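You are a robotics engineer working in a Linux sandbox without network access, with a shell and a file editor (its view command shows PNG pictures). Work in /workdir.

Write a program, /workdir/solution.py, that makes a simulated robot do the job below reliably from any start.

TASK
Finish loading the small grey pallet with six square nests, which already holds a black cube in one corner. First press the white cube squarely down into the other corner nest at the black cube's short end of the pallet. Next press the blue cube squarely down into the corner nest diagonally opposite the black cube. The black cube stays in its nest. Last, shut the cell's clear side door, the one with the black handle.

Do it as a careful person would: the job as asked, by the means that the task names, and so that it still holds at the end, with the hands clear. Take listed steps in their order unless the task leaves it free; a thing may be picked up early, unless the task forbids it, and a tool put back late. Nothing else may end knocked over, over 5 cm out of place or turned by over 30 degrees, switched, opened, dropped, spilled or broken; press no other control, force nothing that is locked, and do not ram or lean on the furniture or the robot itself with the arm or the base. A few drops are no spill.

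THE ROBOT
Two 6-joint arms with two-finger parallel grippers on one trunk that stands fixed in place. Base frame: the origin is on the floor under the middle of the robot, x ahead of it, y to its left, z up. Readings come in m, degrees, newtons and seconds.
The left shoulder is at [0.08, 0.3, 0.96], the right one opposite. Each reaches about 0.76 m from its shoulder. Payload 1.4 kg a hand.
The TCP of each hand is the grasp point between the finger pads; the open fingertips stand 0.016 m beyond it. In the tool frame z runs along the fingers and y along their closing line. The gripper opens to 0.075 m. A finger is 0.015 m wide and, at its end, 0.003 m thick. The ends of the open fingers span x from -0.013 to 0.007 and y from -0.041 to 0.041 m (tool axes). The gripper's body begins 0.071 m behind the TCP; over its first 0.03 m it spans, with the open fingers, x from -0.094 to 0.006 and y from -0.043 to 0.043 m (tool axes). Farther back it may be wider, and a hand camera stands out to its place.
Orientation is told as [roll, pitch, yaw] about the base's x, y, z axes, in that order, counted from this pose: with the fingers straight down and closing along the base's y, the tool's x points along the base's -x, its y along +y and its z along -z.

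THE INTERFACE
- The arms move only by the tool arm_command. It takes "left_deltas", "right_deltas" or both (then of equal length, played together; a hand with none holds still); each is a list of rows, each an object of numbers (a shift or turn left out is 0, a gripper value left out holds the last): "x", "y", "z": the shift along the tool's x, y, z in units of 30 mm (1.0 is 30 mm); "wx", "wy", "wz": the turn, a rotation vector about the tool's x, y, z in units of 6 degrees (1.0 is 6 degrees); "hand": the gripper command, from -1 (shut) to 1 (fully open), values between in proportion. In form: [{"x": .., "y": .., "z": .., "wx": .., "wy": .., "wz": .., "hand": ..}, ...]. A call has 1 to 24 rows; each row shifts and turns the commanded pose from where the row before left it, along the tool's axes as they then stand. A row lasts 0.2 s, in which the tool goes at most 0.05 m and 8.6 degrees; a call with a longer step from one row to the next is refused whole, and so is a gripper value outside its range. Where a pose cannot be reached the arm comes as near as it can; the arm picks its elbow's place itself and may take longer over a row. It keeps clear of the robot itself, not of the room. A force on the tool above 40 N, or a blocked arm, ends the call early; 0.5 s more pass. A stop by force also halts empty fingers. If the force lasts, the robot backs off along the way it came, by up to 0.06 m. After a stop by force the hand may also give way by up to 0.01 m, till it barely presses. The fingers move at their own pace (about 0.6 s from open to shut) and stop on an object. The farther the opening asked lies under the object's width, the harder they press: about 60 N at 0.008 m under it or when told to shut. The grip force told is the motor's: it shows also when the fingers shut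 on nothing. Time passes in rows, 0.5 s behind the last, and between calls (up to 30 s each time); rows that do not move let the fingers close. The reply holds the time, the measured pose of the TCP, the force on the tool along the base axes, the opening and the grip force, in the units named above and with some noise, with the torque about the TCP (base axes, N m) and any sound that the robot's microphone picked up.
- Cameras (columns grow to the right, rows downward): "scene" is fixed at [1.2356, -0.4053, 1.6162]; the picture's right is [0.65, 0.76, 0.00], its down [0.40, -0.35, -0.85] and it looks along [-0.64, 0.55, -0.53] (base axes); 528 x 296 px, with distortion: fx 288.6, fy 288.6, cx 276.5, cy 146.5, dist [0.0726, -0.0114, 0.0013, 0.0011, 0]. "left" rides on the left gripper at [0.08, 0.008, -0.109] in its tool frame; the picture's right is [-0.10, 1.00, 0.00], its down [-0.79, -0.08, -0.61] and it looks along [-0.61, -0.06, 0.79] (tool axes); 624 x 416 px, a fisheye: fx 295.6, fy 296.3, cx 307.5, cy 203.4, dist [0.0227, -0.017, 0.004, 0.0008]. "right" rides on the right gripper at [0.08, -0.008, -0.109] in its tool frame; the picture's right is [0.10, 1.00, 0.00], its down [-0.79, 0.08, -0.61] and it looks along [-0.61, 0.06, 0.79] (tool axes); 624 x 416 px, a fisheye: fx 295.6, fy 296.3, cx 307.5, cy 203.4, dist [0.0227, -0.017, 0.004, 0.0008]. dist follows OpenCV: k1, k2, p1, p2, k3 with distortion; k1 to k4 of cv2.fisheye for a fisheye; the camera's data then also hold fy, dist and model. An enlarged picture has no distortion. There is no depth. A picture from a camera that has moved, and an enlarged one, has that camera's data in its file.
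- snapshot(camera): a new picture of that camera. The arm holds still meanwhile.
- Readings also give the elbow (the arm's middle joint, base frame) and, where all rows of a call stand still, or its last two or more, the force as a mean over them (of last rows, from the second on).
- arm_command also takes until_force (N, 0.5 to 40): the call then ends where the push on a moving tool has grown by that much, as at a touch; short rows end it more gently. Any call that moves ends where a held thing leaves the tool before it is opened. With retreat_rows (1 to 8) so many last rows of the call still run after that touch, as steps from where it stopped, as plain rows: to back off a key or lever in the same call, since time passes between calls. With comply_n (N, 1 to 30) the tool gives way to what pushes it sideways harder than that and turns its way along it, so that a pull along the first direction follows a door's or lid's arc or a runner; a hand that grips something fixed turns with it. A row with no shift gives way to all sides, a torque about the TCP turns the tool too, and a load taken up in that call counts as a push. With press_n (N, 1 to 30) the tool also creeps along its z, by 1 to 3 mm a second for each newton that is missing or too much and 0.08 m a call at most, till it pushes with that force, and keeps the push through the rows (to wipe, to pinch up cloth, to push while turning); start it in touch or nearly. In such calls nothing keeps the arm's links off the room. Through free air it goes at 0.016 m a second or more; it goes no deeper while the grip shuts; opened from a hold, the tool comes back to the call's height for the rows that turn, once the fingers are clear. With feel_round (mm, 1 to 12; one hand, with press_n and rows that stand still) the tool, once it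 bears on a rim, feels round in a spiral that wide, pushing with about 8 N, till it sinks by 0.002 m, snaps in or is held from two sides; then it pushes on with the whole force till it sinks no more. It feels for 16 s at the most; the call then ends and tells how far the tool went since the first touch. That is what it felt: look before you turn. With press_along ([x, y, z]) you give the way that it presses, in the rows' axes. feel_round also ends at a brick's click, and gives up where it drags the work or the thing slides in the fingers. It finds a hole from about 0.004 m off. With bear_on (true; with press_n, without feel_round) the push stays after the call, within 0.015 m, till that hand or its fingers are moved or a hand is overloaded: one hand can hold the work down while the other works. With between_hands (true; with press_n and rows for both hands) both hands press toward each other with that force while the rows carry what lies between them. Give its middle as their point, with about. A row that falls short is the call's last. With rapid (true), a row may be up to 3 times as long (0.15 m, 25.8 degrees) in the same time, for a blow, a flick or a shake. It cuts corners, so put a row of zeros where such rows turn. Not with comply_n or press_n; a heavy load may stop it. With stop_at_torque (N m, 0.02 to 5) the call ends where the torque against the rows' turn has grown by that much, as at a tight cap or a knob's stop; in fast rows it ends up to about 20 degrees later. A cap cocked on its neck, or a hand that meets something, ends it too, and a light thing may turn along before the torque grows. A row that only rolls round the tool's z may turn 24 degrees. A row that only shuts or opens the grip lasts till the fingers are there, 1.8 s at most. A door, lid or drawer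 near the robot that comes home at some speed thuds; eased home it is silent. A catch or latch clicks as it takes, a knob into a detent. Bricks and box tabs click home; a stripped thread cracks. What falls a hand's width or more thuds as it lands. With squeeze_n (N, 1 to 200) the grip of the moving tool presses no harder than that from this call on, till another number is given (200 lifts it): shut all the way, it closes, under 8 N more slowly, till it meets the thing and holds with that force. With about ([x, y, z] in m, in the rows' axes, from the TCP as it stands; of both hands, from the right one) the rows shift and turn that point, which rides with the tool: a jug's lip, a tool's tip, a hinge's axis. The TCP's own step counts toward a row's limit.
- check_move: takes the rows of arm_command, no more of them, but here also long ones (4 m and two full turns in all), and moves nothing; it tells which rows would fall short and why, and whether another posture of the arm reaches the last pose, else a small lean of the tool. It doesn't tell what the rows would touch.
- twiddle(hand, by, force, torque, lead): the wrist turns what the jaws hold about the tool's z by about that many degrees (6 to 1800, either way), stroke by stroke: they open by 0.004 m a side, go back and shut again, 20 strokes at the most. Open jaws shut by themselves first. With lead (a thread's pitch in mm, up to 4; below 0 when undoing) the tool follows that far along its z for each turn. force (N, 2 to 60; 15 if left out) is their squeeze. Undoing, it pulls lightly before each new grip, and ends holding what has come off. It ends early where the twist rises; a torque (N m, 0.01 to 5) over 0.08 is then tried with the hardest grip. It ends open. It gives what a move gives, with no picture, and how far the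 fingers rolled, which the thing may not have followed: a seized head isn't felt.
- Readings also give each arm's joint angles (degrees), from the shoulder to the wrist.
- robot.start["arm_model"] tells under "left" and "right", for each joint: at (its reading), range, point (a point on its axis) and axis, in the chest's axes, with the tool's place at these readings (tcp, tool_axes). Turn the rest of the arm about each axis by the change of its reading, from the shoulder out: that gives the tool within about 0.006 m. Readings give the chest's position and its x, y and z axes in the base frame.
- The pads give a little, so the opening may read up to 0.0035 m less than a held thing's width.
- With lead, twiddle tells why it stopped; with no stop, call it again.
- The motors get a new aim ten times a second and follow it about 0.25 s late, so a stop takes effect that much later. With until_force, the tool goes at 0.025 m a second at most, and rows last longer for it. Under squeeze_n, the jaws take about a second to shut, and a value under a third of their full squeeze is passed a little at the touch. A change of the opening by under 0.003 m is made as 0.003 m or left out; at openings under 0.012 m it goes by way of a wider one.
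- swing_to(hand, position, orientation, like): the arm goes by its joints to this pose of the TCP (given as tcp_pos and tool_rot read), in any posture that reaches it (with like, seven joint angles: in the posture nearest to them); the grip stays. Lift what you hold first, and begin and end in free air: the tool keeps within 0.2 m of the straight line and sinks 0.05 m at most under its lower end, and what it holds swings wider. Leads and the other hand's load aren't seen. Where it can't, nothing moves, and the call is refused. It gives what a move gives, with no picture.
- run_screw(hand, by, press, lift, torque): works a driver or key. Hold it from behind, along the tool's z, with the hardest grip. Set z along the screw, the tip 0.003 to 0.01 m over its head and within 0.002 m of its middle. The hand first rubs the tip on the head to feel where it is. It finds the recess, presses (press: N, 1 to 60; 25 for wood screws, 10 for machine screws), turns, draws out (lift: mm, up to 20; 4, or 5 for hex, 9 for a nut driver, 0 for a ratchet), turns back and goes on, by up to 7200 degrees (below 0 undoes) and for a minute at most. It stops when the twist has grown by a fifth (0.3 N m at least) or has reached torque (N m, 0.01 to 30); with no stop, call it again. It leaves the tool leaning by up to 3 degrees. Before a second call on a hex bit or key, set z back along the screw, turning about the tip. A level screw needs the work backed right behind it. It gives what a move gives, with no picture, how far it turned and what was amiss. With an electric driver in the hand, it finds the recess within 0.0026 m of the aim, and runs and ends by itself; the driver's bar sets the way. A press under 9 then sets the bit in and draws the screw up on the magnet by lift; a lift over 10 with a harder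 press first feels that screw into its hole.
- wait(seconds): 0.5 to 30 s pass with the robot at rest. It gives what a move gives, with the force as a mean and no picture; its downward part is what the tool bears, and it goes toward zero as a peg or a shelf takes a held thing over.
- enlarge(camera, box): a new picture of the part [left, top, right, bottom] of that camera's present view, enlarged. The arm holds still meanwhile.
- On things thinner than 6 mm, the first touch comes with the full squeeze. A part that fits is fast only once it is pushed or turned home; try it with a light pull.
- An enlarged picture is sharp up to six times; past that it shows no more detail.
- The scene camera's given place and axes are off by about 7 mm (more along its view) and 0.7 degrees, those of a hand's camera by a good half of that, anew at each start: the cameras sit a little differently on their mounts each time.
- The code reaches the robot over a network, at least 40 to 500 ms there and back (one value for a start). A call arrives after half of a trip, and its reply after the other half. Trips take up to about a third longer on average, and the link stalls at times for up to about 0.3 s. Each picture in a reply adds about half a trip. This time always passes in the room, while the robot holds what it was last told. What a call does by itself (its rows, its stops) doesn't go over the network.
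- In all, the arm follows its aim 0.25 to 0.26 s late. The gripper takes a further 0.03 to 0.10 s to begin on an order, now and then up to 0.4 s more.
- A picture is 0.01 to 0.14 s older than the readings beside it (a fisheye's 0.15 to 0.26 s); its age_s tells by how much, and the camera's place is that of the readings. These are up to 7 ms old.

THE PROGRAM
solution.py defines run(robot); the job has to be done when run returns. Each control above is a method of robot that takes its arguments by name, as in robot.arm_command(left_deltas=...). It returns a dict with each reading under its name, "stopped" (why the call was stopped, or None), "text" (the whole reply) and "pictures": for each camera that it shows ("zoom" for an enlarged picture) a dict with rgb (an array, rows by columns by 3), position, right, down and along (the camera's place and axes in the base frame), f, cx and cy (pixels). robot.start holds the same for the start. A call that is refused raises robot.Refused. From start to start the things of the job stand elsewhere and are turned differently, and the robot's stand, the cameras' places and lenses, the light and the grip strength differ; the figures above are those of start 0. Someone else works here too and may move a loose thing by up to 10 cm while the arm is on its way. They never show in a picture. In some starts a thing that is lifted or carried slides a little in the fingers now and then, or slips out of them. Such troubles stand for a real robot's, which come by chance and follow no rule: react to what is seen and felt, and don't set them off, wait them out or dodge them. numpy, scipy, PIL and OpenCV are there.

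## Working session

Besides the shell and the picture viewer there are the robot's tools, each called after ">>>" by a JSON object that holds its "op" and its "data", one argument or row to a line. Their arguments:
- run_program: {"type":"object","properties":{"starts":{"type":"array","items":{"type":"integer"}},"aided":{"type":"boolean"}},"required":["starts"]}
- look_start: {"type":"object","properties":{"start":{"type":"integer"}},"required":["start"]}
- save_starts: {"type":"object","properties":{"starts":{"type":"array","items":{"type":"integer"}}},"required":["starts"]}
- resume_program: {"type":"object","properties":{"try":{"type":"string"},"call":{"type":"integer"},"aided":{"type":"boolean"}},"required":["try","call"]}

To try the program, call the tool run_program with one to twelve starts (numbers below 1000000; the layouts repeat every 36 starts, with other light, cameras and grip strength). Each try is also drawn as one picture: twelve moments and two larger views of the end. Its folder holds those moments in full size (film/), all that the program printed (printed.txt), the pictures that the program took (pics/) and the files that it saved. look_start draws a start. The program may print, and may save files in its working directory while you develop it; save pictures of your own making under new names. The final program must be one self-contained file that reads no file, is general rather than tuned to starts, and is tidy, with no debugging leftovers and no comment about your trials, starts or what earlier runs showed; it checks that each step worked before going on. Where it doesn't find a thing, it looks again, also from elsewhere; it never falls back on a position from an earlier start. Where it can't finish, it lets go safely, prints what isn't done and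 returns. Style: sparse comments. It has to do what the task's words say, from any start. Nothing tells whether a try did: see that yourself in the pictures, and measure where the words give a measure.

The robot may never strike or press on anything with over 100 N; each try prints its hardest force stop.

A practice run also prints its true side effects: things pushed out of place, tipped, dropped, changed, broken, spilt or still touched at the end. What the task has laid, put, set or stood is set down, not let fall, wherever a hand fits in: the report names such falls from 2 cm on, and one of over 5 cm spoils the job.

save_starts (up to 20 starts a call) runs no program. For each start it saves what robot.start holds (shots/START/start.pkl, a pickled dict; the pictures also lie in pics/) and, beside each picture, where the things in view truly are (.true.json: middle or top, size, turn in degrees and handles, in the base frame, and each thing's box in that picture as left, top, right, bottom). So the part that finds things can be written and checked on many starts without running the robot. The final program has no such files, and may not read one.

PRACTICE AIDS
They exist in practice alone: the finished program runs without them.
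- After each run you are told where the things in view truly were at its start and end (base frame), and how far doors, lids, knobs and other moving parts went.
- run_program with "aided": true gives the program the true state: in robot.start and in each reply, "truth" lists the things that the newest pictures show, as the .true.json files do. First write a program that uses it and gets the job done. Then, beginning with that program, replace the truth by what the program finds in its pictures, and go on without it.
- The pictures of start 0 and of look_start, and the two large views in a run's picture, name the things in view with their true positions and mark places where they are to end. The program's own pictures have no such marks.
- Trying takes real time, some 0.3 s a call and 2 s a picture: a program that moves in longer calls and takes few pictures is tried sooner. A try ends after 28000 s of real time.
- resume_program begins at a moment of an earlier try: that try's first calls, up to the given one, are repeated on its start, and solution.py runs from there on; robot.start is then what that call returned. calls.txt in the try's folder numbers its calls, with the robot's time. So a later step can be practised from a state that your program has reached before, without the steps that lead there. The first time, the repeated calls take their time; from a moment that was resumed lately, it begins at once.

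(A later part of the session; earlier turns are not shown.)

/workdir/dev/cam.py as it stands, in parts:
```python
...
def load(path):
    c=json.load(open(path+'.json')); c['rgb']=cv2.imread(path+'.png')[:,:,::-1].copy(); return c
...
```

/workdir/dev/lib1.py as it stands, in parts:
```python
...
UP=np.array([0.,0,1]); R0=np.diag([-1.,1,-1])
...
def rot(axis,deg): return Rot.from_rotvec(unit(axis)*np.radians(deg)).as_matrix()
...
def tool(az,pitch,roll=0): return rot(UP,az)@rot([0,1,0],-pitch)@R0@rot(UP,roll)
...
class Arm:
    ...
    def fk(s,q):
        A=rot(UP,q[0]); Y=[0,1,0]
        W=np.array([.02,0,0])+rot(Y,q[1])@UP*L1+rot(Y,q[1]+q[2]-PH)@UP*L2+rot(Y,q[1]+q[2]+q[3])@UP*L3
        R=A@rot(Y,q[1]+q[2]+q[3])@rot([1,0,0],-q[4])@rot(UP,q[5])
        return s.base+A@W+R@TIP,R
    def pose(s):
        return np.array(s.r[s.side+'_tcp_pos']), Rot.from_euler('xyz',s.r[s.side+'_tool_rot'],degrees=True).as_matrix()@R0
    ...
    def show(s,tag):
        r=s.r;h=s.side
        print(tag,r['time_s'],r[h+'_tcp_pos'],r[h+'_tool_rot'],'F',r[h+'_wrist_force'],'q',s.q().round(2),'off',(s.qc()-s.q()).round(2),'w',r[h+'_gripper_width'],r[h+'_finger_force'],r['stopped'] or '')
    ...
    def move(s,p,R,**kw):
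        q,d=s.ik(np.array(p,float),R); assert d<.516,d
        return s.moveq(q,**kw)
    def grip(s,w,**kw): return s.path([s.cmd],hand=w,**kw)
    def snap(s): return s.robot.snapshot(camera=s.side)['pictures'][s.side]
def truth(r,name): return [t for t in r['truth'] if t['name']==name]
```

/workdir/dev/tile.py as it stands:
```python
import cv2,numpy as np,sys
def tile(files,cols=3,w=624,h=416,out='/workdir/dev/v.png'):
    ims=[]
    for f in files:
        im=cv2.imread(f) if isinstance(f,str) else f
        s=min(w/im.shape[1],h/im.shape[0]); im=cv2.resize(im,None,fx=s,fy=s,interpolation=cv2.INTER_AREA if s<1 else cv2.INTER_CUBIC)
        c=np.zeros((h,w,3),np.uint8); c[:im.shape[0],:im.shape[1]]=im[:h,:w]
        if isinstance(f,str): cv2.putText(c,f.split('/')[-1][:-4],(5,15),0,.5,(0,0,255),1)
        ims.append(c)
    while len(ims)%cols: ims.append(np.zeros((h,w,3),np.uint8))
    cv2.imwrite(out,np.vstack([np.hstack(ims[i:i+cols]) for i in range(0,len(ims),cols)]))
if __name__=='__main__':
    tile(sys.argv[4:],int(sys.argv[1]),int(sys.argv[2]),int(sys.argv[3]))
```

>>> {"op": "run_program", "data": {
  "starts": [0]
}}

```text
start 0: the program ran to its end; ended at 144 s after 153 calls; force stops 0; side effects: none; picture: runs/007_start0/film.png
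truly, at the start (base frame, m): cube middle [0.581, 0.041, 0.892], turned -48.0 degrees; pallet front left nest top [0.614, -0.076, 0.885], turned -45.0 degrees; cube middle [0.684, -0.222, 0.892], turned -18.0 degrees; pallet front right nest top [0.674, -0.135, 0.885], turned -45.0 degrees; clear guard door middle [0.797, 0.41, 1.258], turned to 12.0 degrees (shut 0.0, open 95.0); cube pallet middle [0.659, -0.091, 0.886], turned -45.0 degrees; cube middle [0.644, -0.046, 0.897], turned -45.0 degrees; pen drawer middle [0.698, -0.177, 0.64], slid to 0.0 (shut 0.0, open 0.4); sticky notes middle [0.735, -0.24, 0.614], turned -40.0 degrees
truly, at the end (base frame, m): cube middle [0.581, 0.041, 0.892], turned -48.0 degrees; pallet front left nest top [0.614, -0.076, 0.885], turned -45.0 degrees; cube middle [0.684, -0.222, 0.892], turned -18.0 degrees; pallet front right nest top [0.674, -0.135, 0.885], turned -45.0 degrees; clear guard door middle [0.797, 0.41, 1.258], turned to 12.0 degrees (shut 0.0, open 95.0); cube pallet middle [0.659, -0.091, 0.886], turned -45.0 degrees; cube middle [0.644, -0.046, 0.897], turned -45.0 degrees; wavy front clamp lever middle [0.795, -0.031, 0.894], turned to -0.0 degrees (shut 0.0, open 90.0); wavy contour stand middle [0.794, 0.011, 1.019], turned -90.0 degrees; wavy rear clamp lever middle [0.795, 0.04, 0.894], turned to -0.0 degrees (shut 0.0, open 90.0); spiral front clamp lever middle [0.831, 0.075, 0.894], turned to -0.0 degrees (shut 0.0, open 90.0); spiral contour stand middle [0.829, 0.117, 1.029], turned -90.0 degrees; pen drawer middle [0.698, -0.177, 0.64], slid to 0.0 (shut 0.0, open 0.4); spiral rear clamp lever middle [0.831, 0.146, 0.894], turned to -0.0 degrees (shut 0.0, open 90.0); pen middle [0.949,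 -0.017, 0.894], turned 152.0 degrees; drawing frame middle [1.008, -0.089, 0.883], turned -45.0 degrees
truly, parts that move: clear guard door turns from 0 (shut) to 95 (open) degrees: 12 at the start, 12 to 12 on the way, 12 at the end; pen drawer slides from 0 (shut) to 400 (open) mm: 0 at the start, 0 to 0 on the way, 0 at the end; wavy front clamp lever turns from 0 (shut) to 90 (open) degrees: -0 at the start, -0 to -0 on the way, -0 at the end; wavy rear clamp lever turns from 0 (shut) to 90 (open) degrees: -0 at the start, -0 to -0 on the way, -0 at the end; spiral front clamp lever turns from 0 (shut) to 90 (open) degrees: -0 at the start, -0 to -0 on the way, -0 at the end; spiral rear clamp lever turns from 0 (shut) to 90 (open) degrees: -0 at the start, -0 to -0 on the way, -0 at the end
a 1.7 [0.4014, -0.3, 0.9949] [-0.2, -19.5, 0.2] F [5.1, -0.6, 1.8] q [ 0.09  6.72 93.87 59.91 -0.16 -0.1 ] off [-0.09 -0.7  -0.3   0.5   0.16  0.1 ] w 0.0749 0.1 
b 4.0 [0.5183, -0.2229, 1.0418] [-0.3, -30.3, 19.6] F [-9.9, -1.4, -6.9] q [ 8.57 27.72 58.01 64.39  5.24 -9.54] off [ 0.22  0.95 -1.12  0.54  0.34 -0.19] w 0.0749 0.0 
c 6.8 [0.6585, -0.1495, 0.9952] [-0.4, -52.1, 44.9] F [-14.8, -1.5, -4.5] q [  8.45  53.95  34.15  45.78  27.59 -24.32] off [-0.18  0.89 -0.58  0.08  0.52 -0.35] w 0.0749 0.1 
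d 8.2 [0.67, -0.14, 0.9404] [-0.4, -50.9, 45.4] F [-5.5, -0.6, -1.4] q [  9.36  57.44  39.56  37.96  26.8  -24.56] off [ 0.2   1.07 -0.19  0.01 -0.43 -0.02] w 0.0749 0.0
```

```bash
cd /workdir; python3 - <<'E'
import pickle,numpy as np
np.set_printoptions(precision=2,suppress=True,linewidth=220)
log=pickle.load(open('runs/007_start0/log.pkl','rb'))
for j in range(6):
    L=[l for l in log if l[0]==j]
    print('joint',j); print(' cmd ',np.array([l[1][j] for l in L])); print(' meas',np.array([l[2][j] for l in L])); print(' raw ',np.array([l[3][[0,1,3,4,5,6][j]] for l in L]))
    print(' others range',np.ptp(np.array([l[2] for l in L]),axis=0), 'Fz',np.array([l[4][2] for l in L]).round(0))
E
python3 dev/tile.py 3 624 624 $(ls runs/007_start0/pics/*.png | grep -v 000_)
```

```text
joint 0
 cmd  [9.46 9.36 9.26 9.16 9.26 9.36 9.46 9.56 9.66 9.76 9.86 9.96 9.86 9.76 9.66 9.56 9.46 9.36 9.26 9.16 9.26 9.36 9.46 9.56]
 meas [9.33 9.24 9.33 9.25 9.3  9.32 9.37 9.47 9.6  9.64 9.64 9.78 9.73 9.73 9.68 9.57 9.49 9.47 9.49 9.4  9.47 9.46 9.54 9.56]
 raw  [9.3 9.2 9.3 9.2 9.3 9.3 9.4 9.5 9.6 9.7 9.7 9.8 9.7 9.7 9.7 9.6 9.5 9.5 9.5 9.4 9.4 9.4 9.5 9.6]
 others range [0.53 0.66 1.46 0.98 0.66 0.31] Fz [-2. -1.  2. -1.  3.  1.  0. -1.  2. -1. -0. -1. -2.  0. -0.  2. -0.  0. -2. -1.  2. -0.  0.  2.]
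joint 1
 cmd  [58.16 57.81 57.46 57.11 57.46 57.81 58.16 58.51 58.86 59.21 59.56 59.91 59.56 59.21 58.86 58.51 58.16 57.81 57.46 57.11 57.46 57.81 58.16 58.51]
 meas [58.31 57.83 57.91 57.28 57.54 57.48 57.62 57.89 57.93 58.09 58.61 58.53 58.76 58.57 58.68 58.68 58.79 58.41 57.58 57.83 57.52 57.58 58.   57.89]
 raw  [58.3 57.7 57.9 57.4 57.4 57.6 57.5 58.  57.9 58.1 58.5 58.6 58.8 58.7 58.7 58.6 58.8 58.5 57.5 57.7 57.6 57.7 58.  57.8]
 others range [0.19 1.5  1.98 1.52 0.13 0.13] Fz [-2.  1. -3.  1. -3. -2. -0. -1.  2. -2. -2.  1. -1.  0.  0.  2. -1.  1.  2. -3.  0. -1.  0.  0.]
joint 2
 cmd  [38.97 38.57 38.17 37.77 38.17 38.57 38.97 39.37 39.77 40.17 40.57 40.97 40.57 40.17 39.77 39.37 38.97 38.57 38.17 37.77 38.17 38.57 38.97 39.37]
 meas [38.35 38.28 38.22 37.43 37.6  39.16 39.16 38.72 40.78 40.97 39.88 42.38 41.17 40.97 39.77 39.58 38.83 39.21 38.25 37.99 37.53 39.44 38.58 38.81]
 raw  [38.3 38.2 38.5 37.3 37.9 39.3 39.2 38.8 40.7 40.9 40.1 42.3 41.3 41.2 39.9 39.4 39.1 39.2 38.2 37.9 37.9 39.8 38.6 39. ]
 others range [0.18 0.72 4.95 1.56 0.23 0.35] Fz [-1. -2. -1.  2.  1.  1.  2.  0.  2.  2.  0.  0. -1. -1. -0.  0. -3. -2. -1. -2. -1. -3.  2.  1.]
joint 3
 cmd  [37.67 37.37 37.07 36.77 37.07 37.37 37.67 37.97 38.27 38.57 38.87 39.17 38.87 38.57 38.27 37.97 37.67 37.37 37.07 36.77 37.07 37.37 37.67 37.97]
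 meas [38.24 38.72 37.73 37.55 36.91 36.77 37.68 37.91 38.01 37.85 39.33 39.1  39.21 38.45 38.15 38.61 37.97 37.47 37.22 37.13 37.5  37.51 37.76 37.77]
 raw  [38.2 38.6 37.7 37.4 36.9 36.6 37.7 37.9 38.1 38.  39.3 39.  39.2 38.2 38.2 38.7 38.  37.5 37.2 37.  37.6 37.4 37.6 37.9]
 others range [0.13 0.36 1.91 2.56 0.14 0.13] Fz [-1. -2. -2.  2. -1. -2.  2. -2. -2. -1. -1.  2. -2.  1.  1. -4. -2. -2.  1.  2. -3.  1. -2. -2.]
joint 4
 cmd  [26.07 25.77 25.47 25.17 25.47 25.77 26.07 26.37 26.67 26.97 27.27 27.57 27.27 26.97 26.67 26.37 26.07 25.77 25.47 25.17 25.47 25.77 26.07 26.37]
 meas [26.32 25.77 25.67 25.48 25.53 25.6  25.75 25.72 26.25 26.29 26.81 26.81 26.78 26.82 26.8  26.55 25.87 25.92 25.87 25.62 25.59 25.58 25.61 25.93]
 raw  [63.7 64.2 64.3 64.6 64.5 64.5 64.2 64.2 63.7 63.7 63.2 63.2 63.2 63.2 63.2 63.4 64.1 64.1 64.2 64.5 64.4 64.5 64.4 64.1]
 others range [0.25 0.4  2.26 1.57 1.34 0.42] Fz [-2. -3. -1. -0. -2. -2. -1. -1.  1. -1.  0. -1. -1. -3. -1.  1. -2. -0. -0. -3.  0. -3.  1.  1.]
joint 5
 cmd  [-24.88 -25.18 -25.48 -25.78 -25.48 -25.18 -24.88 -24.58 -24.28 -23.98 -23.68 -23.38 -23.68 -23.98 -24.28 -24.58 -24.88 -25.18 -25.48 -25.78 -25.48 -25.18 -24.88 -24.58]
 meas [-24.61 -24.86 -25.   -25.42 -25.43 -25.25 -25.15 -25.15 -24.5  -24.45 -24.45 -23.92 -23.82 -23.94 -24.17 -24.58 -24.57 -25.02 -25.02 -25.53 -25.53 -25.4  -25.34 -24.64]
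 raw  [-24.7 -24.9 -25.  -25.4 -25.4 -25.3 -25.1 -25.1 -24.5 -24.4 -24.4 -23.9 -23.9 -23.9 -24.2 -24.6 -24.6 -25.  -25.  -25.5 -25.5 -25.4 -25.3 -24.6]
 others range [0.18 0.42 2.02 1.66 0.33 1.71] Fz [ 1.  1.  1. -0. -2.  0. -2. -1. -1. -1. -1.  0.  0.  2. -0. -4. -1. -2. -1. -1. -2. -2.  2.  0.]
```

View /workdir/dev/v.png

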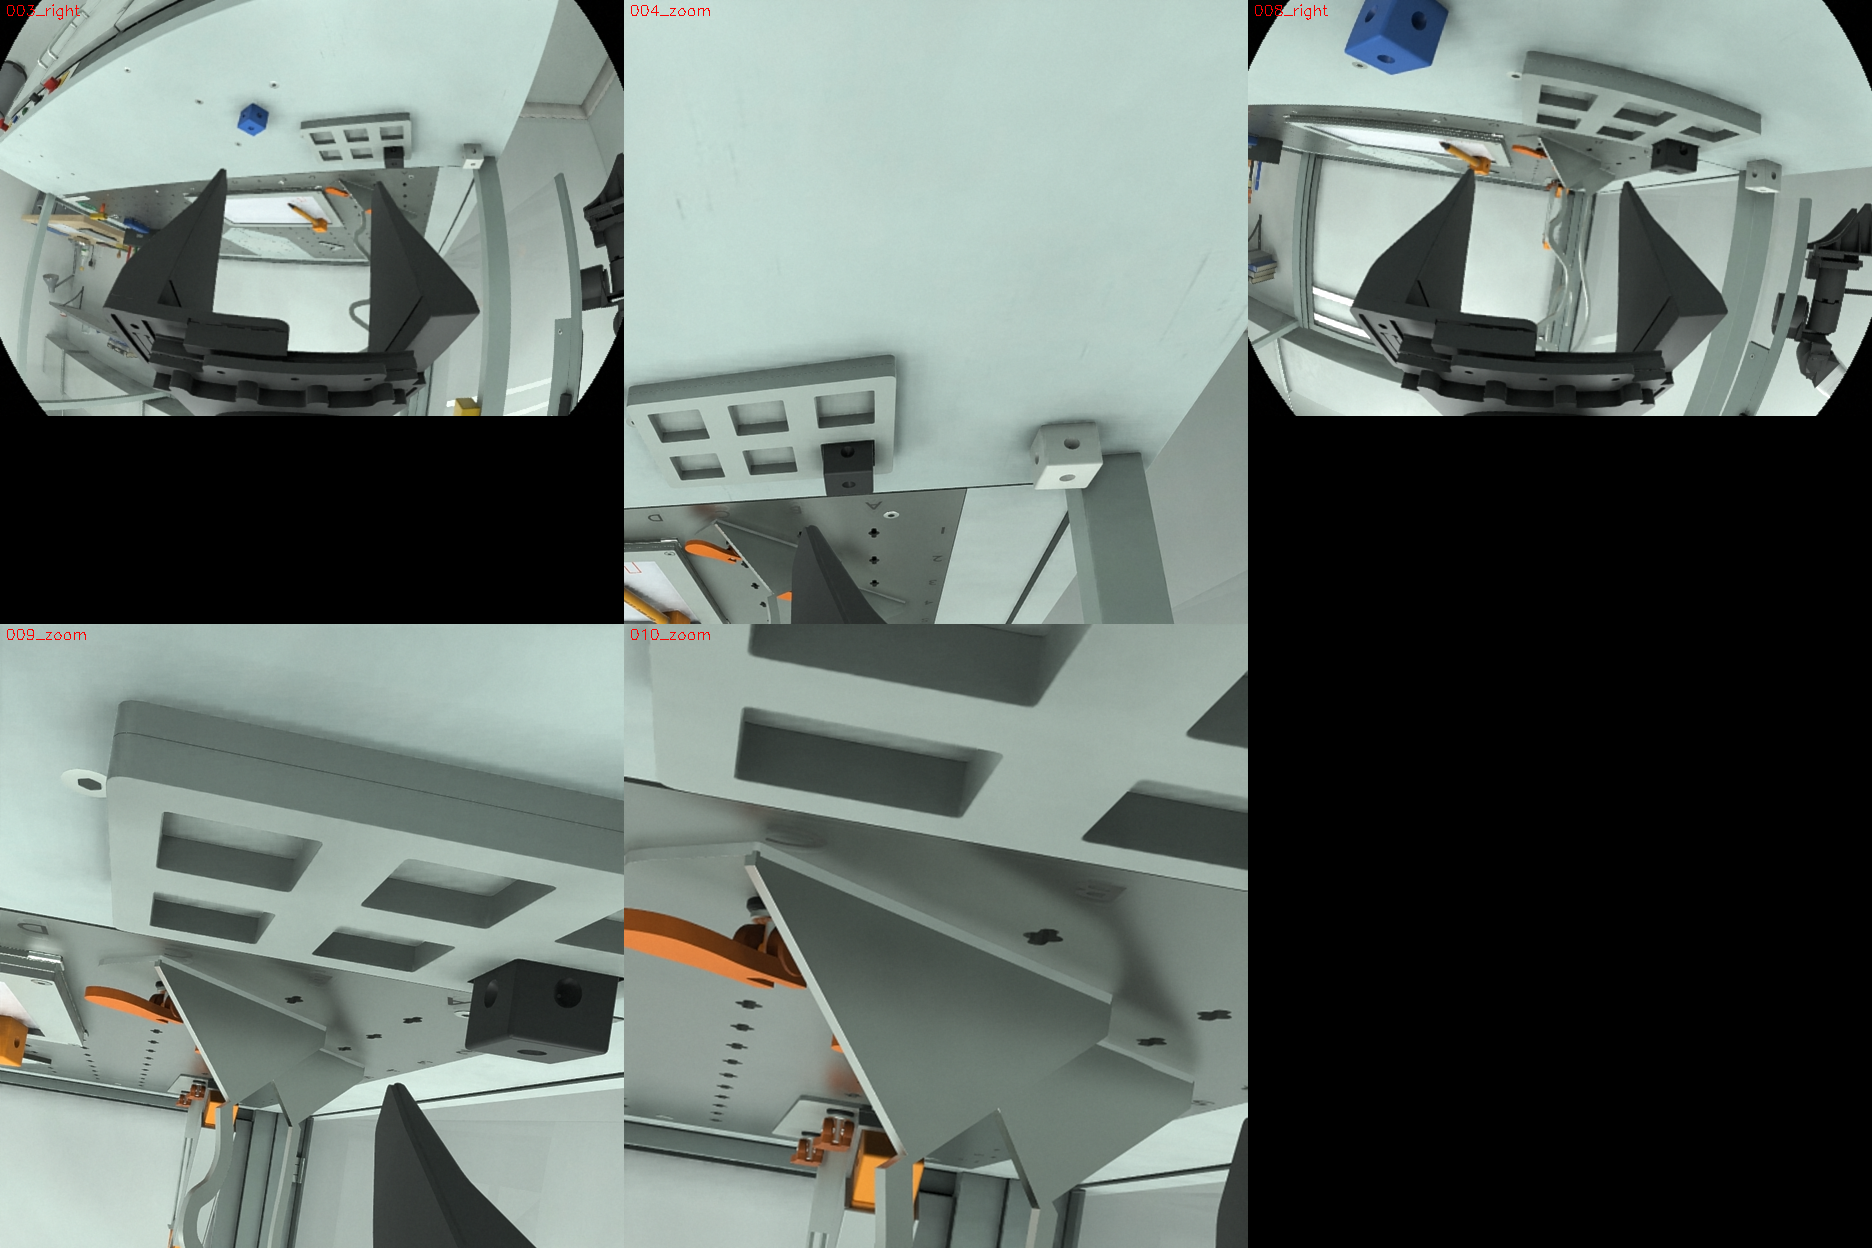

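```bash
cd /workdir; python3 - <<'E'
exec(open('/workdir/dev/lib1.py').read())
np.set_printoptions(precision=1,suppress=True,linewidth=220)
class R: start=pickle.load(open('/workdir/shots/0/start.pkl','rb'))
A=Arm(R,'right')
log=pickle.load(open('runs/007_start0/log.pkl','rb'))
p0=A.fk(log[-1][1])[0]; M=rot(UP,15).T
for j in (0,1,2,5):
    L=[l for l in log if l[0]==j]
    c=np.array([M@(A.fk(l[1])[0]-p0) for l in L])*1e3; m=np.array([M@(l[5]-p0) for l in L])*1e3
    print('joint',j)
    for k in range(3): print('  c',c[:,k]); print('  m',m[:,k])
E
```

```text
joint 0
  c [-0. -0. -0. -0. -0. -0. -0.  0.  0.  0.  0.  0.  0.  0.  0.  0. -0. -0. -0. -0. -0. -0. -0.  0.]
  m [-0.3 -0.3  1.2  1.   0.9  0.6  0.5 -0.3 -0.2 -0.8 -0.9 -0.1 -0.   0.3  0.4  0.2  0.3  0.4 -0.9 -0.5  0.3  0.3  0.1  0.2]
  c [-1.1 -2.2 -3.3 -4.4 -3.3 -2.2 -1.1  0.   1.1  2.2  3.3  4.4  3.3  2.2  1.1  0.  -1.1 -2.2 -3.3 -4.4 -3.3 -2.2 -1.1  0. ]
  m [-1.4 -2.2 -2.3 -3.4 -2.5 -2.3 -2.  -1.   0.3  0.7  1.   2.2  1.8  1.6  1.  -0.1 -0.9 -1.3 -0.9 -1.9 -1.5 -1.3 -0.4 -0.1]
  c [0. 0. 0. 0. 0. 0. 0. 0. 0. 0. 0. 0. 0. 0. 0. 0. 0. 0. 0. 0. 0. 0. 0. 0.]
  m [ 7.6  7.8  5.   4.6  4.9  4.2  4.   1.4  1.5 -1.  -1.2  2.2  2.4  2.5  2.5  2.2  2.4  2.4 -1.5 -0.3  2.9  2.6  2.6  2.3]
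joint 1
  c [ 0.2  0.3  0.4  0.5  0.4  0.3  0.2  0.  -0.2 -0.4 -0.6 -0.9 -0.6 -0.4 -0.2  0.   0.2  0.3  0.4  0.5  0.4  0.3  0.2  0. ]
  m [ 0.2  0.  -0.8  0.1 -0.3 -0.8 -0.4 -0.7  0.3 -0.5  0.1 -0.1 -0.7 -0.2 -0.5 -0.3 -0.5 -0.2 -0.1 -0.9 -0.7 -0.6 -0.4  0.1]
  c [-0.  -0.  -0.  -0.1 -0.  -0.  -0.   0.   0.   0.   0.1  0.1  0.1  0.   0.   0.  -0.  -0.  -0.  -0.1 -0.  -0.  -0.   0. ]
  m [ 0.3  0.   0.7 -0.3 -1.4 -0.1 -1.  -0.6 -0.4 -1.1 -1.7 -0.5 -0.3 -0.5 -0.5 -0.2  0.3 -0.4  0.   0.4  0.3 -0.  -0.4 -0.1]
  c [  3.7   7.4  11.2  14.9  11.2   7.4   3.7   0.   -3.7  -7.4 -11.1 -14.9 -11.1  -7.4  -3.7   0.    3.7   7.4  11.2  14.9  11.2   7.4   3.7   0. ]
  m [ 5.1  1.7  2.5  7.4  3.4  6.3  5.2  5.4  5.5  0.1 -3.8 -5.8 -6.1 -5.7 -5.6 -3.8 -2.4 -1.5  3.7  3.7  4.5  4.2  6.1  3.5]
joint 2
  c [ 1.2  2.3  3.4  4.5  3.4  2.3  1.2  0.  -1.2 -2.4 -3.6 -4.8 -3.6 -2.4 -1.2  0.   1.2  2.3  3.4  4.5  3.4  2.3  1.2  0. ]
  m [ 1.4  1.5  4.1  6.   3.7  3.   1.9 -0.  -1.5 -1.8 -4.1 -6.4 -5.5 -3.2 -1.7 -1.  -0.5  1.5  3.   3.8  3.7  1.9  1.4 -0.7]
  c [-0.1 -0.2 -0.3 -0.4 -0.3 -0.2 -0.1  0.   0.1  0.2  0.3  0.5  0.3  0.2  0.1  0.  -0.1 -0.2 -0.3 -0.4 -0.3 -0.2 -0.1  0. ]
  m [-0.2  0.3 -0.2 -1.8 -1.6 -1.  -1.1 -0.5 -0.3 -0.3 -0.1  0.1 -0.1 -0.1  0.2 -0.  -0.2 -0.4 -0.6  0.1 -0.6 -1.2  0.2  0.6]
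  c [  2.7   5.4   8.1  10.8   8.1   5.4   2.7   0.   -2.7  -5.3  -8.  -10.6  -8.   -5.3  -2.7   0.    2.7   5.4   8.1  10.8   8.1   5.4   2.7   0. ]
  m [  6.5   7.2   7.9  14.4   9.9   4.9   3.1   2.3  -4.2  -5.3  -6.3 -15.5 -12.6  -9.4  -3.6  -1.2  -0.4   1.3   5.8   7.7   7.4  -0.2   3.4  -0.1]
joint 5
  c [ 0.1  0.2  0.3  0.5  0.3  0.2  0.1  0.  -0.1 -0.2 -0.3 -0.5 -0.3 -0.2 -0.1  0.   0.1  0.2  0.3  0.5  0.3  0.2  0.1  0. ]
  m [ 0.8  0.8  0.9 -0.1  0.1  0.9  0.5  0.5  1.2  1.1  1.1  0.6  0.7  0.4  0.2  0.3  0.3  0.4  0.5  0.4  0.4  0.8  0.2  1. ]
  c [-0.2 -0.4 -0.6 -0.8 -0.6 -0.4 -0.2  0.   0.2  0.4  0.6  0.8  0.6  0.4  0.2  0.  -0.2 -0.4 -0.6 -0.8 -0.6 -0.4 -0.2  0. ]
  m [-0.7 -1.  -1.  -1.2 -0.2 -1.  -0.8 -0.8 -0.6 -0.8 -0.8 -1.  -0.3  0.1 -0.1 -0.4 -0.3 -0.4 -0.4 -1.2 -1.2 -0.5 -1.3 -0.5]
  c [0. 0. 0. 0. 0. 0. 0. 0. 0. 0. 0. 0. 0. 0. 0. 0. 0. 0. 0. 0. 0. 0. 0. 0.]
  m [ 2.3  2.1  2.2 -3.1 -3.  -2.3  0.7  0.8 -0.6 -0.6 -0.5 -0.9 -0.7 -0.8 -1.3 -1.4 -1.1 -1.1 -1.  -0.9 -0.9 -3.6  0.   0.2]
```

```bash
cd /workdir; cat >> dev/lib1.py <<'E'
def project(c,X):
    P=(np.asarray(X,float)-c['position'])@np.array([c['right'],c['down'],c['along']]).T
    x,y,z=P[...,0],P[...,1],P[...,2]; k=c.get('dist')
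    if c.get('model')=='fisheye':
        r=np.hypot(x,y)+1e-12; t=np.arctan2(r,z); s=t*(1+k[0]*t**2+k[1]*t**4+k[2]*t**6+k[3]*t**8)/r; a,b=x*s,y*s
    else:
        a,b=x/z,y/z
        if k is not None:
            r2=a*a+b*b; s=1+k[0]*r2+k[1]*r2**2+k[4]*r2**3
            a,b=a*s+2*k[2]*a*b+k[3]*(r2+2*a*a),b*s+k[2]*(r2+2*b*b)+2*k[3]*a*b
    return np.stack([c['f']*a+c['cx'],c.get('fy',c['f'])*b+c['cy']],-1)
def zoom(robot,name,c,X,half):
    u,v=project(c,X); H,W=c['rgb'].shape[:2]
    box=[max(0,u-half),max(0,v-half),min(W-1,u+half),min(H-1,v+half)]
    z=robot.enlarge(camera=name,box=[int(b) for b in box])['pictures']['zoom']; print('zoom',name,[int(b) for b in box],z['f'],z['cx'],z['cy']); return z
E
cat dev/lib1.py - > solution.py <<'E'
def run(robot):
    A=Arm(robot,'right'); B=Arm(robot,'left'); s=robot.start
    sc=s['pictures']['scene']
    pal=np.array(truth(s,'cube pallet')[0]['centre']); door=truth(s,'clear guard door')[0]; hd=np.array(door['handles'][0])
    cubes=sorted([np.array(t['centre']) for t in truth(s,'cube') if t['centre'][2]<.894],key=lambda c:-c[1])
    zoom(robot,'scene',sc,pal,45)
    p=A.pose()[0]; A.move([p[0],-.3,1.02],tool(0,20))
    d=pal-A.base; az=np.degrees(np.arctan2(d[1],d[0])); r=np.hypot(*d[:2])
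    A.move(A.base+rot(UP,az)@[min(r-.13,.49),0,.09],tool(az+8,32)); A.show('look'); c=A.snap()
    zoom(robot,'right',c,pal,80); zoom(robot,'right',c,cubes[0],60)
    B.move([.27,.3,.92],tool(0,5)); B.move([.30,.36,1.1],tool(0,45))
    B.move([.36,min(.5,hd[1]+.10),1.16],tool(-20,62)); B.show('door'); c=B.snap()
    zoom(robot,'left',c,hd,90)
    if abs(sc['position'][0]-1.2356)<.001:
        for roll,w in ((0,.075),(0,.04),(90,.04)):
            A.move([.45,-.33,1.12],tool(-5,35,roll),hand=w); A.grip(w); A.show('shape'); p,R=A.pose()
            zoom(robot,'scene',sc,p+R@[-.03,0,-.10],50); A.snap()
E
```

```text
(no output)
```

>>> {"op": "run_program", "data": {
  "starts": [0,18,2,16,25,28],
  "aided": true
}}

```text
start 0: the program ran to its end; ended at 26 s after 23 calls; force stops 0; side effects: none; picture: runs/008_start0/film.png
truly, at the start (base frame, m): cube middle [0.581, 0.041, 0.892], turned -48.0 degrees; pallet front left nest top [0.614, -0.076, 0.885], turned -45.0 degrees; cube middle [0.684, -0.222, 0.892], turned -18.0 degrees; pallet front right nest top [0.674, -0.135, 0.885], turned -45.0 degrees; clear guard door middle [0.797, 0.41, 1.258], turned to 12.0 degrees (shut 0.0, open 95.0); cube pallet middle [0.659, -0.091, 0.886], turned -45.0 degrees; cube middle [0.644, -0.046, 0.897], turned -45.0 degrees; pen drawer middle [0.698, -0.177, 0.64], slid to 0.0 (shut 0.0, open 0.4); sticky notes middle [0.735, -0.24, 0.614], turned -40.0 degrees
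truly, at the end (base frame, m): cube middle [0.581, 0.041, 0.892], turned -48.0 degrees; pallet front left nest top [0.614, -0.076, 0.885], turned -45.0 degrees; cube middle [0.684, -0.222, 0.892], turned -18.0 degrees; pallet front right nest top [0.674, -0.135, 0.885], turned -45.0 degrees; clear guard door middle [0.797, 0.41, 1.258], turned to 12.0 degrees (shut 0.0, open 95.0); cube pallet middle [0.659, -0.091, 0.886], turned -45.0 degrees; cube middle [0.644, -0.046, 0.897], turned -45.0 degrees
truly, parts that move: clear guard door turns from 0 (shut) to 95 (open) degrees: 12 at the start, 12 to 12 on the way, 12 at the end; pen drawer slides from 0 (shut) to 400 (open) mm: 0 at the start, 0 to 0 on the way, 0 at the end; wavy front clamp lever turns from 0 (shut) to 90 (open) degrees: -0 at the start, -0 to -0 on the way, -0 at the end; wavy rear clamp lever turns from 0 (shut) to 90 (open) degrees: -0 at the start, -0 to -0 on the way, -0 at the end; spiral front clamp lever turns from 0 (shut) to 90 (open) degrees: -0 at the start, -0 to -0 on the way, -0 at the end
zoom scene [188, 188, 278, 278] 967.5 408.8 -137.9
look 4.7 [0.5206, -0.1414, 1.0536] [-0.1, -32.3, 26.8] F [2.9, 1.6, 1.4] q [18.12 33.38 47.02 67.59  4.53 -7.35] off [ 0.2   1.03 -0.92  0.21  0.19 -0.23] w 0.0749 0.0 
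zoom right [208, 26, 368, 186] 961.9 390.0 680.6
zoom right [357, 61, 477, 181] 1169.7 -198.2 700.9
door 12.5 [0.3599, 0.379, 1.1581] [-0.4, -61.6, -19.4] F [1.7, -0.1, 2.0] q [ 33.76 -17.75  94.54  55.56 -45.09  32.62] off [ 0.18 -0.02 -0.19 -0.05 -0.46  0.19] w 0.0749 0.0 
zoom left [191, 124, 371, 304] 945.0 408.7 272.6
shape 16.5 [0.453, -0.3291, 1.1173] [0.1, -35.0, -4.6] F [2.4, -0.3, 1.0] q [-4.22 11.07 64.19 69.74 -0.12  0.31] off [-0.07 -0.35 -0.27  0.62 -0.29  0.27] w 0.0749 0.0 
zoom scene [47, 90, 147, 190] 867.0 788.4 167.5
shape 19.2 [0.4528, -0.3292, 1.1173] [0.2, -35.0, -4.8] F [2.6, 0.2, 1.3] q [-4.25 11.02 64.25 69.73 -0.11  0.45] off [-0.04 -0.31 -0.33  0.63 -0.29  0.13] w 0.04 0.1 
zoom scene [47, 90, 147, 190] 867.0 788.4 167.5
shape 25.1 [0.4499, -0.3304, 1.1173] [34.4, -0.2, -94.7] F [2.6, -0.8, 1.7] q [-12.74   0.79  81.6   63.46   4.37  83.24] off [ 0.04 -0.4   0.13 -0.33  0.04  0.44] w 0.04 0.0 
zoom scene [34, 94, 134, 194] 869.1 796.2 155.8

start 18: the program ran to its end; ended at 17 s after 11 calls; force stops 0; side effects: none; picture: runs/008_start18/film.png
truly, at the start (base frame, m): cube middle [0.523, -0.018, 0.892], turned 130.0 degrees; pallet front left nest top [0.606, -0.084, 0.885], turned -45.0 degrees; cube middle [0.696, -0.245, 0.892], turned -96.0 degrees; pallet front right nest top [0.665, -0.144, 0.885], turned -45.0 degrees; clear guard door middle [0.797, 0.41, 1.258], turned to 12.0 degrees (shut 0.0, open 95.0); cube pallet middle [0.651, -0.099, 0.886], turned -45.0 degrees; cube middle [0.636, -0.054, 0.897], turned -45.0 degrees; pen middle [0.569, -0.074, 0.615], turned -49.0 degrees; pen drawer middle [0.698, -0.177, 0.64], slid to 0.0 (shut 0.0, open 0.4); sticky notes middle [0.735, -0.24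, 0.614], turned -40.0 degrees
truly, at the end (base frame, m): cube middle [0.523, -0.018, 0.892], turned 130.0 degrees; pallet front left nest top [0.606, -0.084, 0.885], turned -45.0 degrees; cube middle [0.696, -0.245, 0.892], turned -96.0 degrees; pallet front right nest top [0.665, -0.144, 0.885], turned -45.0 degrees; clear guard door middle [0.797, 0.41, 1.258], turned to 12.0 degrees (shut 0.0, open 95.0); cube middle [0.636, -0.054, 0.897], turned -45.0 degrees; cube pallet middle [0.651, -0.099, 0.886], turned -45.0 degrees; wavy contour stand middle [0.794, 0.011, 1.019], turned -90.0 degrees; wavy front clamp lever middle [0.795, -0.031, 0.894], turned to -0.0 degrees (shut 0.0, open 90.0); wavy rear clamp lever middle [0.795, 0.04, 0.894], turned to -0.0 degrees (shut 0.0, open 90.0); spiral contour stand middle [0.829, 0.117, 1.029], turned -90.0 degrees; spiral front clamp lever middle [0.831, 0.075, 0.894], turned to -0.0 degrees (shut 0.0, open 90.0)
truly, parts that move: clear guard door turns from 0 (shut) to 95 (open) degrees: 12 at the start, 12 to 12 on the way, 12 at the end; pen drawer slides from 0 (shut) to 400 (open) mm: 0 at the start, 0 to 0 on the way, 0 at the end; wavy front clamp lever turns from 0 (shut) to 90 (open) degrees: -0 at the start, -0 to -0 on the way, -0 at the end; wavy rear clamp lever turns from 0 (shut) to 90 (open) degrees: -0 at the start, -0 to -0 on the way, -0 at the end; spiral front clamp lever turns from 0 (shut) to 90 (open) degrees: -0 at the start, -0 to -0 on the way, -0 at the end
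zoom scene [186, 185, 276, 275] 1253.3 414.7 -127.7
look 5.5 [0.5222, -0.1442, 1.0536] [0.0, -32.3, 26.2] F [2.6, 0.2, 2.6] q [17.74 33.61 46.65 67.73  4.51 -7.17] off [ 0.13  0.8  -0.55  0.07  0.2  -0.41] w 0.075 0.0 
zoom right [210, 20, 370, 180] 947.6 381.7 698.8
zoom right [368, 11, 488, 131] 984.3 -202.5 872.3
door 15.1 [0.3573, 0.3781, 1.1571] [-1.1, -61.5, -18.9] F [-1.4, -2.5, -3.9] q [ 34.05 -18.04  94.8   56.1  -45.46  32.89] off [-0.11  0.27 -0.45 -0.59 -0.08 -0.07] w 0.075 0.1 
zoom left [192, 124, 372, 304] 945.6 405.0 272.8

start 2: the program ran to its end; ended at 11 s after 11 calls; force stops 0; side effects: none; picture: runs/008_start2/film.png
truly, at the start (base frame, m): cube middle [0.543, -0.218, 0.892], turned 13.0 degrees; pallet front left nest top [0.566, -0.298, 0.885], turned -45.0 degrees; cube middle [0.704, -0.477, 0.892], turned -10.0 degrees; pallet front right nest top [0.625, -0.358, 0.885], turned -45.0 degrees; clear guard door middle [0.797, 0.198, 1.258], turned to 12.0 degrees (shut 0.0, open 95.0); cube middle [0.595, -0.269, 0.897], turned -45.0 degrees; cube pallet middle [0.61, -0.313, 0.886], turned -45.0 degrees
truly, at the end (base frame, m): cube middle [0.543, -0.218, 0.892], turned 13.0 degrees; pallet front left nest top [0.566, -0.298, 0.885], turned -45.0 degrees; cube middle [0.704, -0.477, 0.892], turned -10.0 degrees; pallet front right nest top [0.625, -0.358, 0.885], turned -45.0 degrees; clear guard door middle [0.797, 0.198, 1.258], turned to 12.0 degrees (shut 0.0, open 95.0); cube middle [0.595, -0.269, 0.897], turned -45.0 degrees; cube pallet middle [0.61, -0.313, 0.886], turned -45.0 degrees; wavy contour stand middle [0.794, -0.202, 1.019], turned -90.0 degrees; wavy front clamp lever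 middle [0.795, -0.243, 0.894], turned to -0.0 degrees (shut 0.0, open 90.0); wavy rear clamp lever middle [0.795, -0.173, 0.894], turned to -0.0 degrees (shut 0.0, open 90.0); spiral contour stand middle [0.829, -0.096, 1.029], turned -90.0 degrees; spiral front clamp lever middle [0.831, -0.137, 0.894], turned to -0.0 degrees (shut 0.0, open 90.0)
truly, parts that move: clear guard door turns from 0 (shut) to 95 (open) degrees: 12 at the start, 12 to 12 on the way, 12 at the end; wavy front clamp lever turns from 0 (shut) to 90 (open) degrees: -0 at the start, -0 to -0 on the way, -0 at the end; wavy rear clamp lever turns from 0 (shut) to 90 (open) degrees: -0 at the start, -0 to -0 on the way, -0 at the end; spiral front clamp lever turns from 0 (shut) to 90 (open) degrees: -0 at the start, -0 to -0 on the way, -0 at the end
zoom scene [294, 163, 384, 253] 946.2 58.4 -54.3
look 4.1 [0.4763, -0.3077, 1.0504] [0.0, -31.7, 6.4] F [-7.8, 0.4, -5.7] q [-2.07 14.01 75.5  59.06  4.44 -7.22] off [-0.38  0.6  -0.57 -0.29  0.36 -0.51] w 0.075 0.0 
zoom right [206, 22, 366, 182] 949.5 397.5 692.5
zoom right [331, 22, 451, 142] 1120.9 -74.3 859.7
door 11.1 [0.3569, 0.1674, 1.1558] [0.4, -61.5, -20.6] F [-0.4, 2.1, -3.4] q [-26.56 -24.95 102.85  40.75   5.63  -2.85] off [ 0.22  0.56 -0.93 -0.14 -0.04 -0.13] w 0.075 0.1 
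zoom left [194, 125, 374, 305] 947.6 397.9 269.1

start 16: the program ran to its end; ended at 18 s after 11 calls; force stops 0; side effects: none; picture: runs/008_start16/film.png
truly, at the start (base frame, m): cube middle [0.573, 0.192, 0.892], turned 172.0 degrees; pallet front left nest top [0.557, 0.064, 0.885], turned -45.0 degrees; cube middle [0.689, -0.089, 0.892], turned -81.0 degrees; pallet front right nest top [0.617, 0.004, 0.885], turned -45.0 degrees; clear guard door middle [0.797, 0.552, 1.258], turned to 12.0 degrees (shut 0.0, open 95.0); cube middle [0.587, 0.093, 0.897], turned -45.0 degrees; cube pallet middle [0.602, 0.049, 0.886], turned -45.0 degrees; pen middle [0.569, 0.068, 0.615], turned -49.0 degrees; wavy contour stand middle [0.794, 0.152, 1.019], turned -90.0 degrees; wavy rear clamp lever middle [0.795, 0.181, 0.894], turned to -0.0 degrees (shut 0.0, open 90.0); spiral contour stand middle [0.829, 0.258, 1.029], turned -90.0 degrees; spiral rear clamp lever middle [0.831, 0.287, 0.894], turned to -0.0 degrees (shut 0.0, open 90.0); wavy front clamp lever middle [0.795, 0.11, 0.894], turned to -0.0 degrees (shut 0.0, open 90.0); spiral front clamp lever middle [0.831, 0.216, 0.894], turned to -0.0 degrees (shut 0.0, open 90.0)
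truly, at the end (base frame, m): cube middle [0.573, 0.192, 0.892], turned 172.0 degrees; pallet front left nest top [0.557, 0.064, 0.885], turned -45.0 degrees; cube middle [0.689, -0.089, 0.892], turned -81.0 degrees; pallet front right nest top [0.617, 0.004, 0.885], turned -45.0 degrees; clear guard door middle [0.797, 0.552, 1.258], turned to 12.0 degrees (shut 0.0, open 95.0); cube pallet middle [0.602, 0.049, 0.886], turned -45.0 degrees; cube middle [0.587, 0.093, 0.897], turned -45.0 degrees; wavy contour stand middle [0.794, 0.152, 1.019], turned -90.0 degrees; wavy front clamp lever middle [0.795, 0.11, 0.894], turned to -0.0 degrees (shut 0.0, open 90.0); wavy rear clamp lever middle [0.795, 0.181, 0.894], turned to -0.0 degrees (shut 0.0, open 90.0)
truly, parts that move: clear guard door turns from 0 (shut) to 95 (open) degrees: 12 at the start, 12 to 12 on the way, 12 at the end; wavy rear clamp lever turns from 0 (shut) to 90 (open) degrees: -0 at the start, -0 to -0 on the way, -0 at the end; spiral rear clamp lever turns from 0 (shut) to 90 (open) degrees: -0 at the start, -0 to -0 on the way, -0 at the end; wavy front clamp lever turns from 0 (shut) to 90 (open) degrees: -0 at the start, -0 to -0 on the way, -0 at the end; spiral front clamp lever turns from 0 (shut) to 90 (open) degrees: -0 at the start, -0 to -0 on the way, -0 at the end
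zoom scene [175, 179, 265, 269] 1075.6 451.0 -107.6
look 6.2 [0.4713, -0.0367, 1.0522] [-0.1, -32.1, 40.4] F [-10.4, -6.3, -6.5] q [31.76 33.94 46.37 67.87  4.48 -7.33] off [ 0.1   0.47 -0.27 -0.07  0.23 -0.25] w 0.075 0.0 
zoom right [207, 30, 367, 190] 971.3 394.2 667.6
zoom right [316, 94, 436, 214] 1366.6 -39.2 567.7
door 16.7 [0.359, 0.4993, 1.1583] [0.3, -61.6, -20.1] F [0.8, -6.5, -5.4] q [ 53.15   5.15  70.64  75.68 -57.23  57.28] off [ 0.11  0.48 -0.76  0.36 -0.5   0.08] w 0.075 0.0 
zoom left [209, 123, 389, 303] 957.3 343.3 276.5

start 25: the program ran to its end; ended at 13 s after 11 calls; force stops 0; side effects: none; picture: runs/008_start25/film.png
truly, at the start (base frame, m): cube middle [0.602, -0.013, 0.892], turned 42.0 degrees; pallet front left nest top [0.676, -0.085, 0.885], turned -45.0 degrees; cube middle [0.765, -0.27, 0.892], turned 95.0 degrees; pallet front right nest top [0.735, -0.144, 0.885], turned -45.0 degrees; clear guard door middle [0.868, 0.41, 1.258], turned to 12.0 degrees (shut 0.0, open 95.0); cube pallet middle [0.721, -0.1, 0.886], turned -45.0 degrees; cube middle [0.706, -0.055, 0.897], turned -45.0 degrees
truly, at the end (base frame, m): cube middle [0.602, -0.013, 0.892], turned 42.0 degrees; pallet front left nest top [0.676, -0.085, 0.885], turned -45.0 degrees; cube middle [0.765, -0.27, 0.892], turned 95.0 degrees; pallet front right nest top [0.735, -0.144, 0.885], turned -45.0 degrees; clear guard door middle [0.868, 0.41, 1.258], turned to 12.0 degrees (shut 0.0, open 95.0); cube middle [0.706, -0.055, 0.897], turned -45.0 degrees; cube pallet middle [0.721, -0.1, 0.886], turned -45.0 degrees; wavy contour stand middle [0.864, 0.011, 1.019], turned -90.0 degrees; wavy front clamp lever middle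 [0.866, -0.031, 0.894], turned to -0.0 degrees (shut 0.0, open 90.0)
truly, parts that move: clear guard door turns from 0 (shut) to 95 (open) degrees: 12 at the start, 12 to 12 on the way, 12 at the end; wavy front clamp lever turns from 0 (shut) to 90 (open) degrees: -0 at the start, -0 to -0 on the way, -0 at the end; wavy rear clamp lever turns from 0 (shut) to 90 (open) degrees: -0 at the start, -0 to -0 on the way, -0 at the end
zoom scene [303, 185, 393, 275] 1130.2 28.3 -126.8
look 4.6 [0.5291, -0.1612, 1.0532] [-0.4, -32.5, 24.2] F [-10.8, -4.4, -6.1] q [15.72 33.66 46.75 67.32  4.15 -7.17] off [ 0.2   0.75 -0.65  0.48  0.56 -0.41] w 0.0749 0.1 
zoom right [205, 51, 365, 211] 1015.8 403.5 596.6
zoom right [338, 52, 458, 172] 1224.1 -127.6 754.3
door 11.9 [0.3585, 0.3771, 1.1565] [-0.9, -61.6, -19.2] F [-0.9, -3.7, -3.6] q [ 33.71 -18.13  95.14  55.55 -45.32  32.65] off [ 0.23  0.36 -0.79 -0.04 -0.22  0.16] w 0.0749 0.1 
zoom left [218, 113, 398, 293] 964.5 310.1 313.3

start 28: the program ran to its end; ended at 11 s after 11 calls; force stops 0; side effects: none; picture: runs/008_start28/film.png
truly, at the start (base frame, m): cube middle [0.612, 0.051, 0.892], turned 98.0 degrees; pallet front left nest top [0.557, -0.078, 0.885], turned -45.0 degrees; cube middle [0.66, -0.192, 0.892], turned 150.0 degrees; pallet front right nest top [0.617, -0.137, 0.885], turned -45.0 degrees; clear guard door middle [0.797, 0.41, 1.258], turned to 12.0 degrees (shut 0.0, open 95.0); cube pallet middle [0.602, -0.093, 0.886], turned -45.0 degrees; cube middle [0.587, -0.048, 0.897], turned -45.0 degrees; pen middle [0.569, -0.074, 0.615], turned -49.0 degrees; pen drawer middle [0.698, -0.177, 0.64], slid to 0.0 (shut 0.0, open 0.4); sticky notes middle [0.735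, -0.24, 0.614], turned -40.0 degrees
truly, at the end (base frame, m): cube middle [0.612, 0.051, 0.892], turned 98.0 degrees; pallet front left nest top [0.557, -0.078, 0.885], turned -45.0 degrees; cube middle [0.66, -0.192, 0.892], turned 150.0 degrees; pallet front right nest top [0.617, -0.137, 0.885], turned -45.0 degrees; clear guard door middle [0.797, 0.41, 1.258], turned to 12.0 degrees (shut 0.0, open 95.0); cube middle [0.587, -0.048, 0.897], turned -45.0 degrees; cube pallet middle [0.602, -0.093, 0.886], turned -45.0 degrees; wavy contour stand middle [0.794, 0.011, 1.019], turned -90.0 degrees; wavy front clamp lever middle [0.795, -0.031, 0.894], turned to -0.0 degrees (shut 0.0, open 90.0); wavy rear clamp lever middle [0.795, 0.04, 0.894], turned to -0.0 degrees (shut 0.0, open 90.0); spiral contour stand middle [0.829, 0.117, 1.029], turned -90.0 degrees; spiral front clamp lever middle [0.831, 0.075, 0.894], turned to -0.0 degrees (shut 0.0, open 90.0)
truly, parts that move: clear guard door turns from 0 (shut) to 95 (open) degrees: 12 at the start, 12 to 12 on the way, 12 at the end; pen drawer slides from 0 (shut) to 400 (open) mm: 0 at the start, 0 to 0 on the way, 0 at the end; wavy front clamp lever turns from 0 (shut) to 90 (open) degrees: -0 at the start, -0 to -0 on the way, -0 at the end; wavy rear clamp lever turns from 0 (shut) to 90 (open) degrees: -0 at the start, -0 to -0 on the way, -0 at the end; spiral front clamp lever turns from 0 (shut) to 90 (open) degrees: -0 at the start, -0 to -0 on the way, -0 at the end
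zoom scene [202, 189, 292, 279] 1319.8 361.9 -141.2
look 4.0 [0.4754, -0.1424, 1.0505] [0.0, -31.5, 28.5] F [-8.1, -3.1, -4.4] q [19.82 21.23 65.82 61.75  4.52 -7.42] off [ 0.07  0.96 -1.05 -0.39  0.24 -0.24] w 0.075 0.0 
zoom right [209, 24, 369, 184] 958.0 385.9 686.7
zoom right [316, 94, 436, 214] 1366.6 -39.2 567.7
door 10.6 [0.3572, 0.3782, 1.156] [-1.4, -61.1, -18.4] F [-2.6, -2.8, -4.7] q [ 33.88 -17.94  94.74  56.31 -45.01  32.73] off [ 0.06  0.17 -0.39 -0.8  -0.53  0.08] w 0.075 0.1 
zoom left [192, 126, 372, 306] 945.0 405.1 265.4
```

```bash
cd /workdir; ls runs/008_start0/pics | grep png | tr '\n' ' '; python3 dev/tile.py 3 624 416 $(for s in 18 16 28; do ls runs/008_start$s/pics/*.png | grep -v 000_ | sed -n '2p;4p;5p'; done)
```

```text
000_left.png 000_right.png 000_scene.png 001_zoom.png 004_right.png 005_zoom.png 007_zoom.png 012_left.png 013_zoom.png 016_zoom.png 017_right.png 021_zoom.png 022_right.png 026_zoom.png 027_right.png 
```

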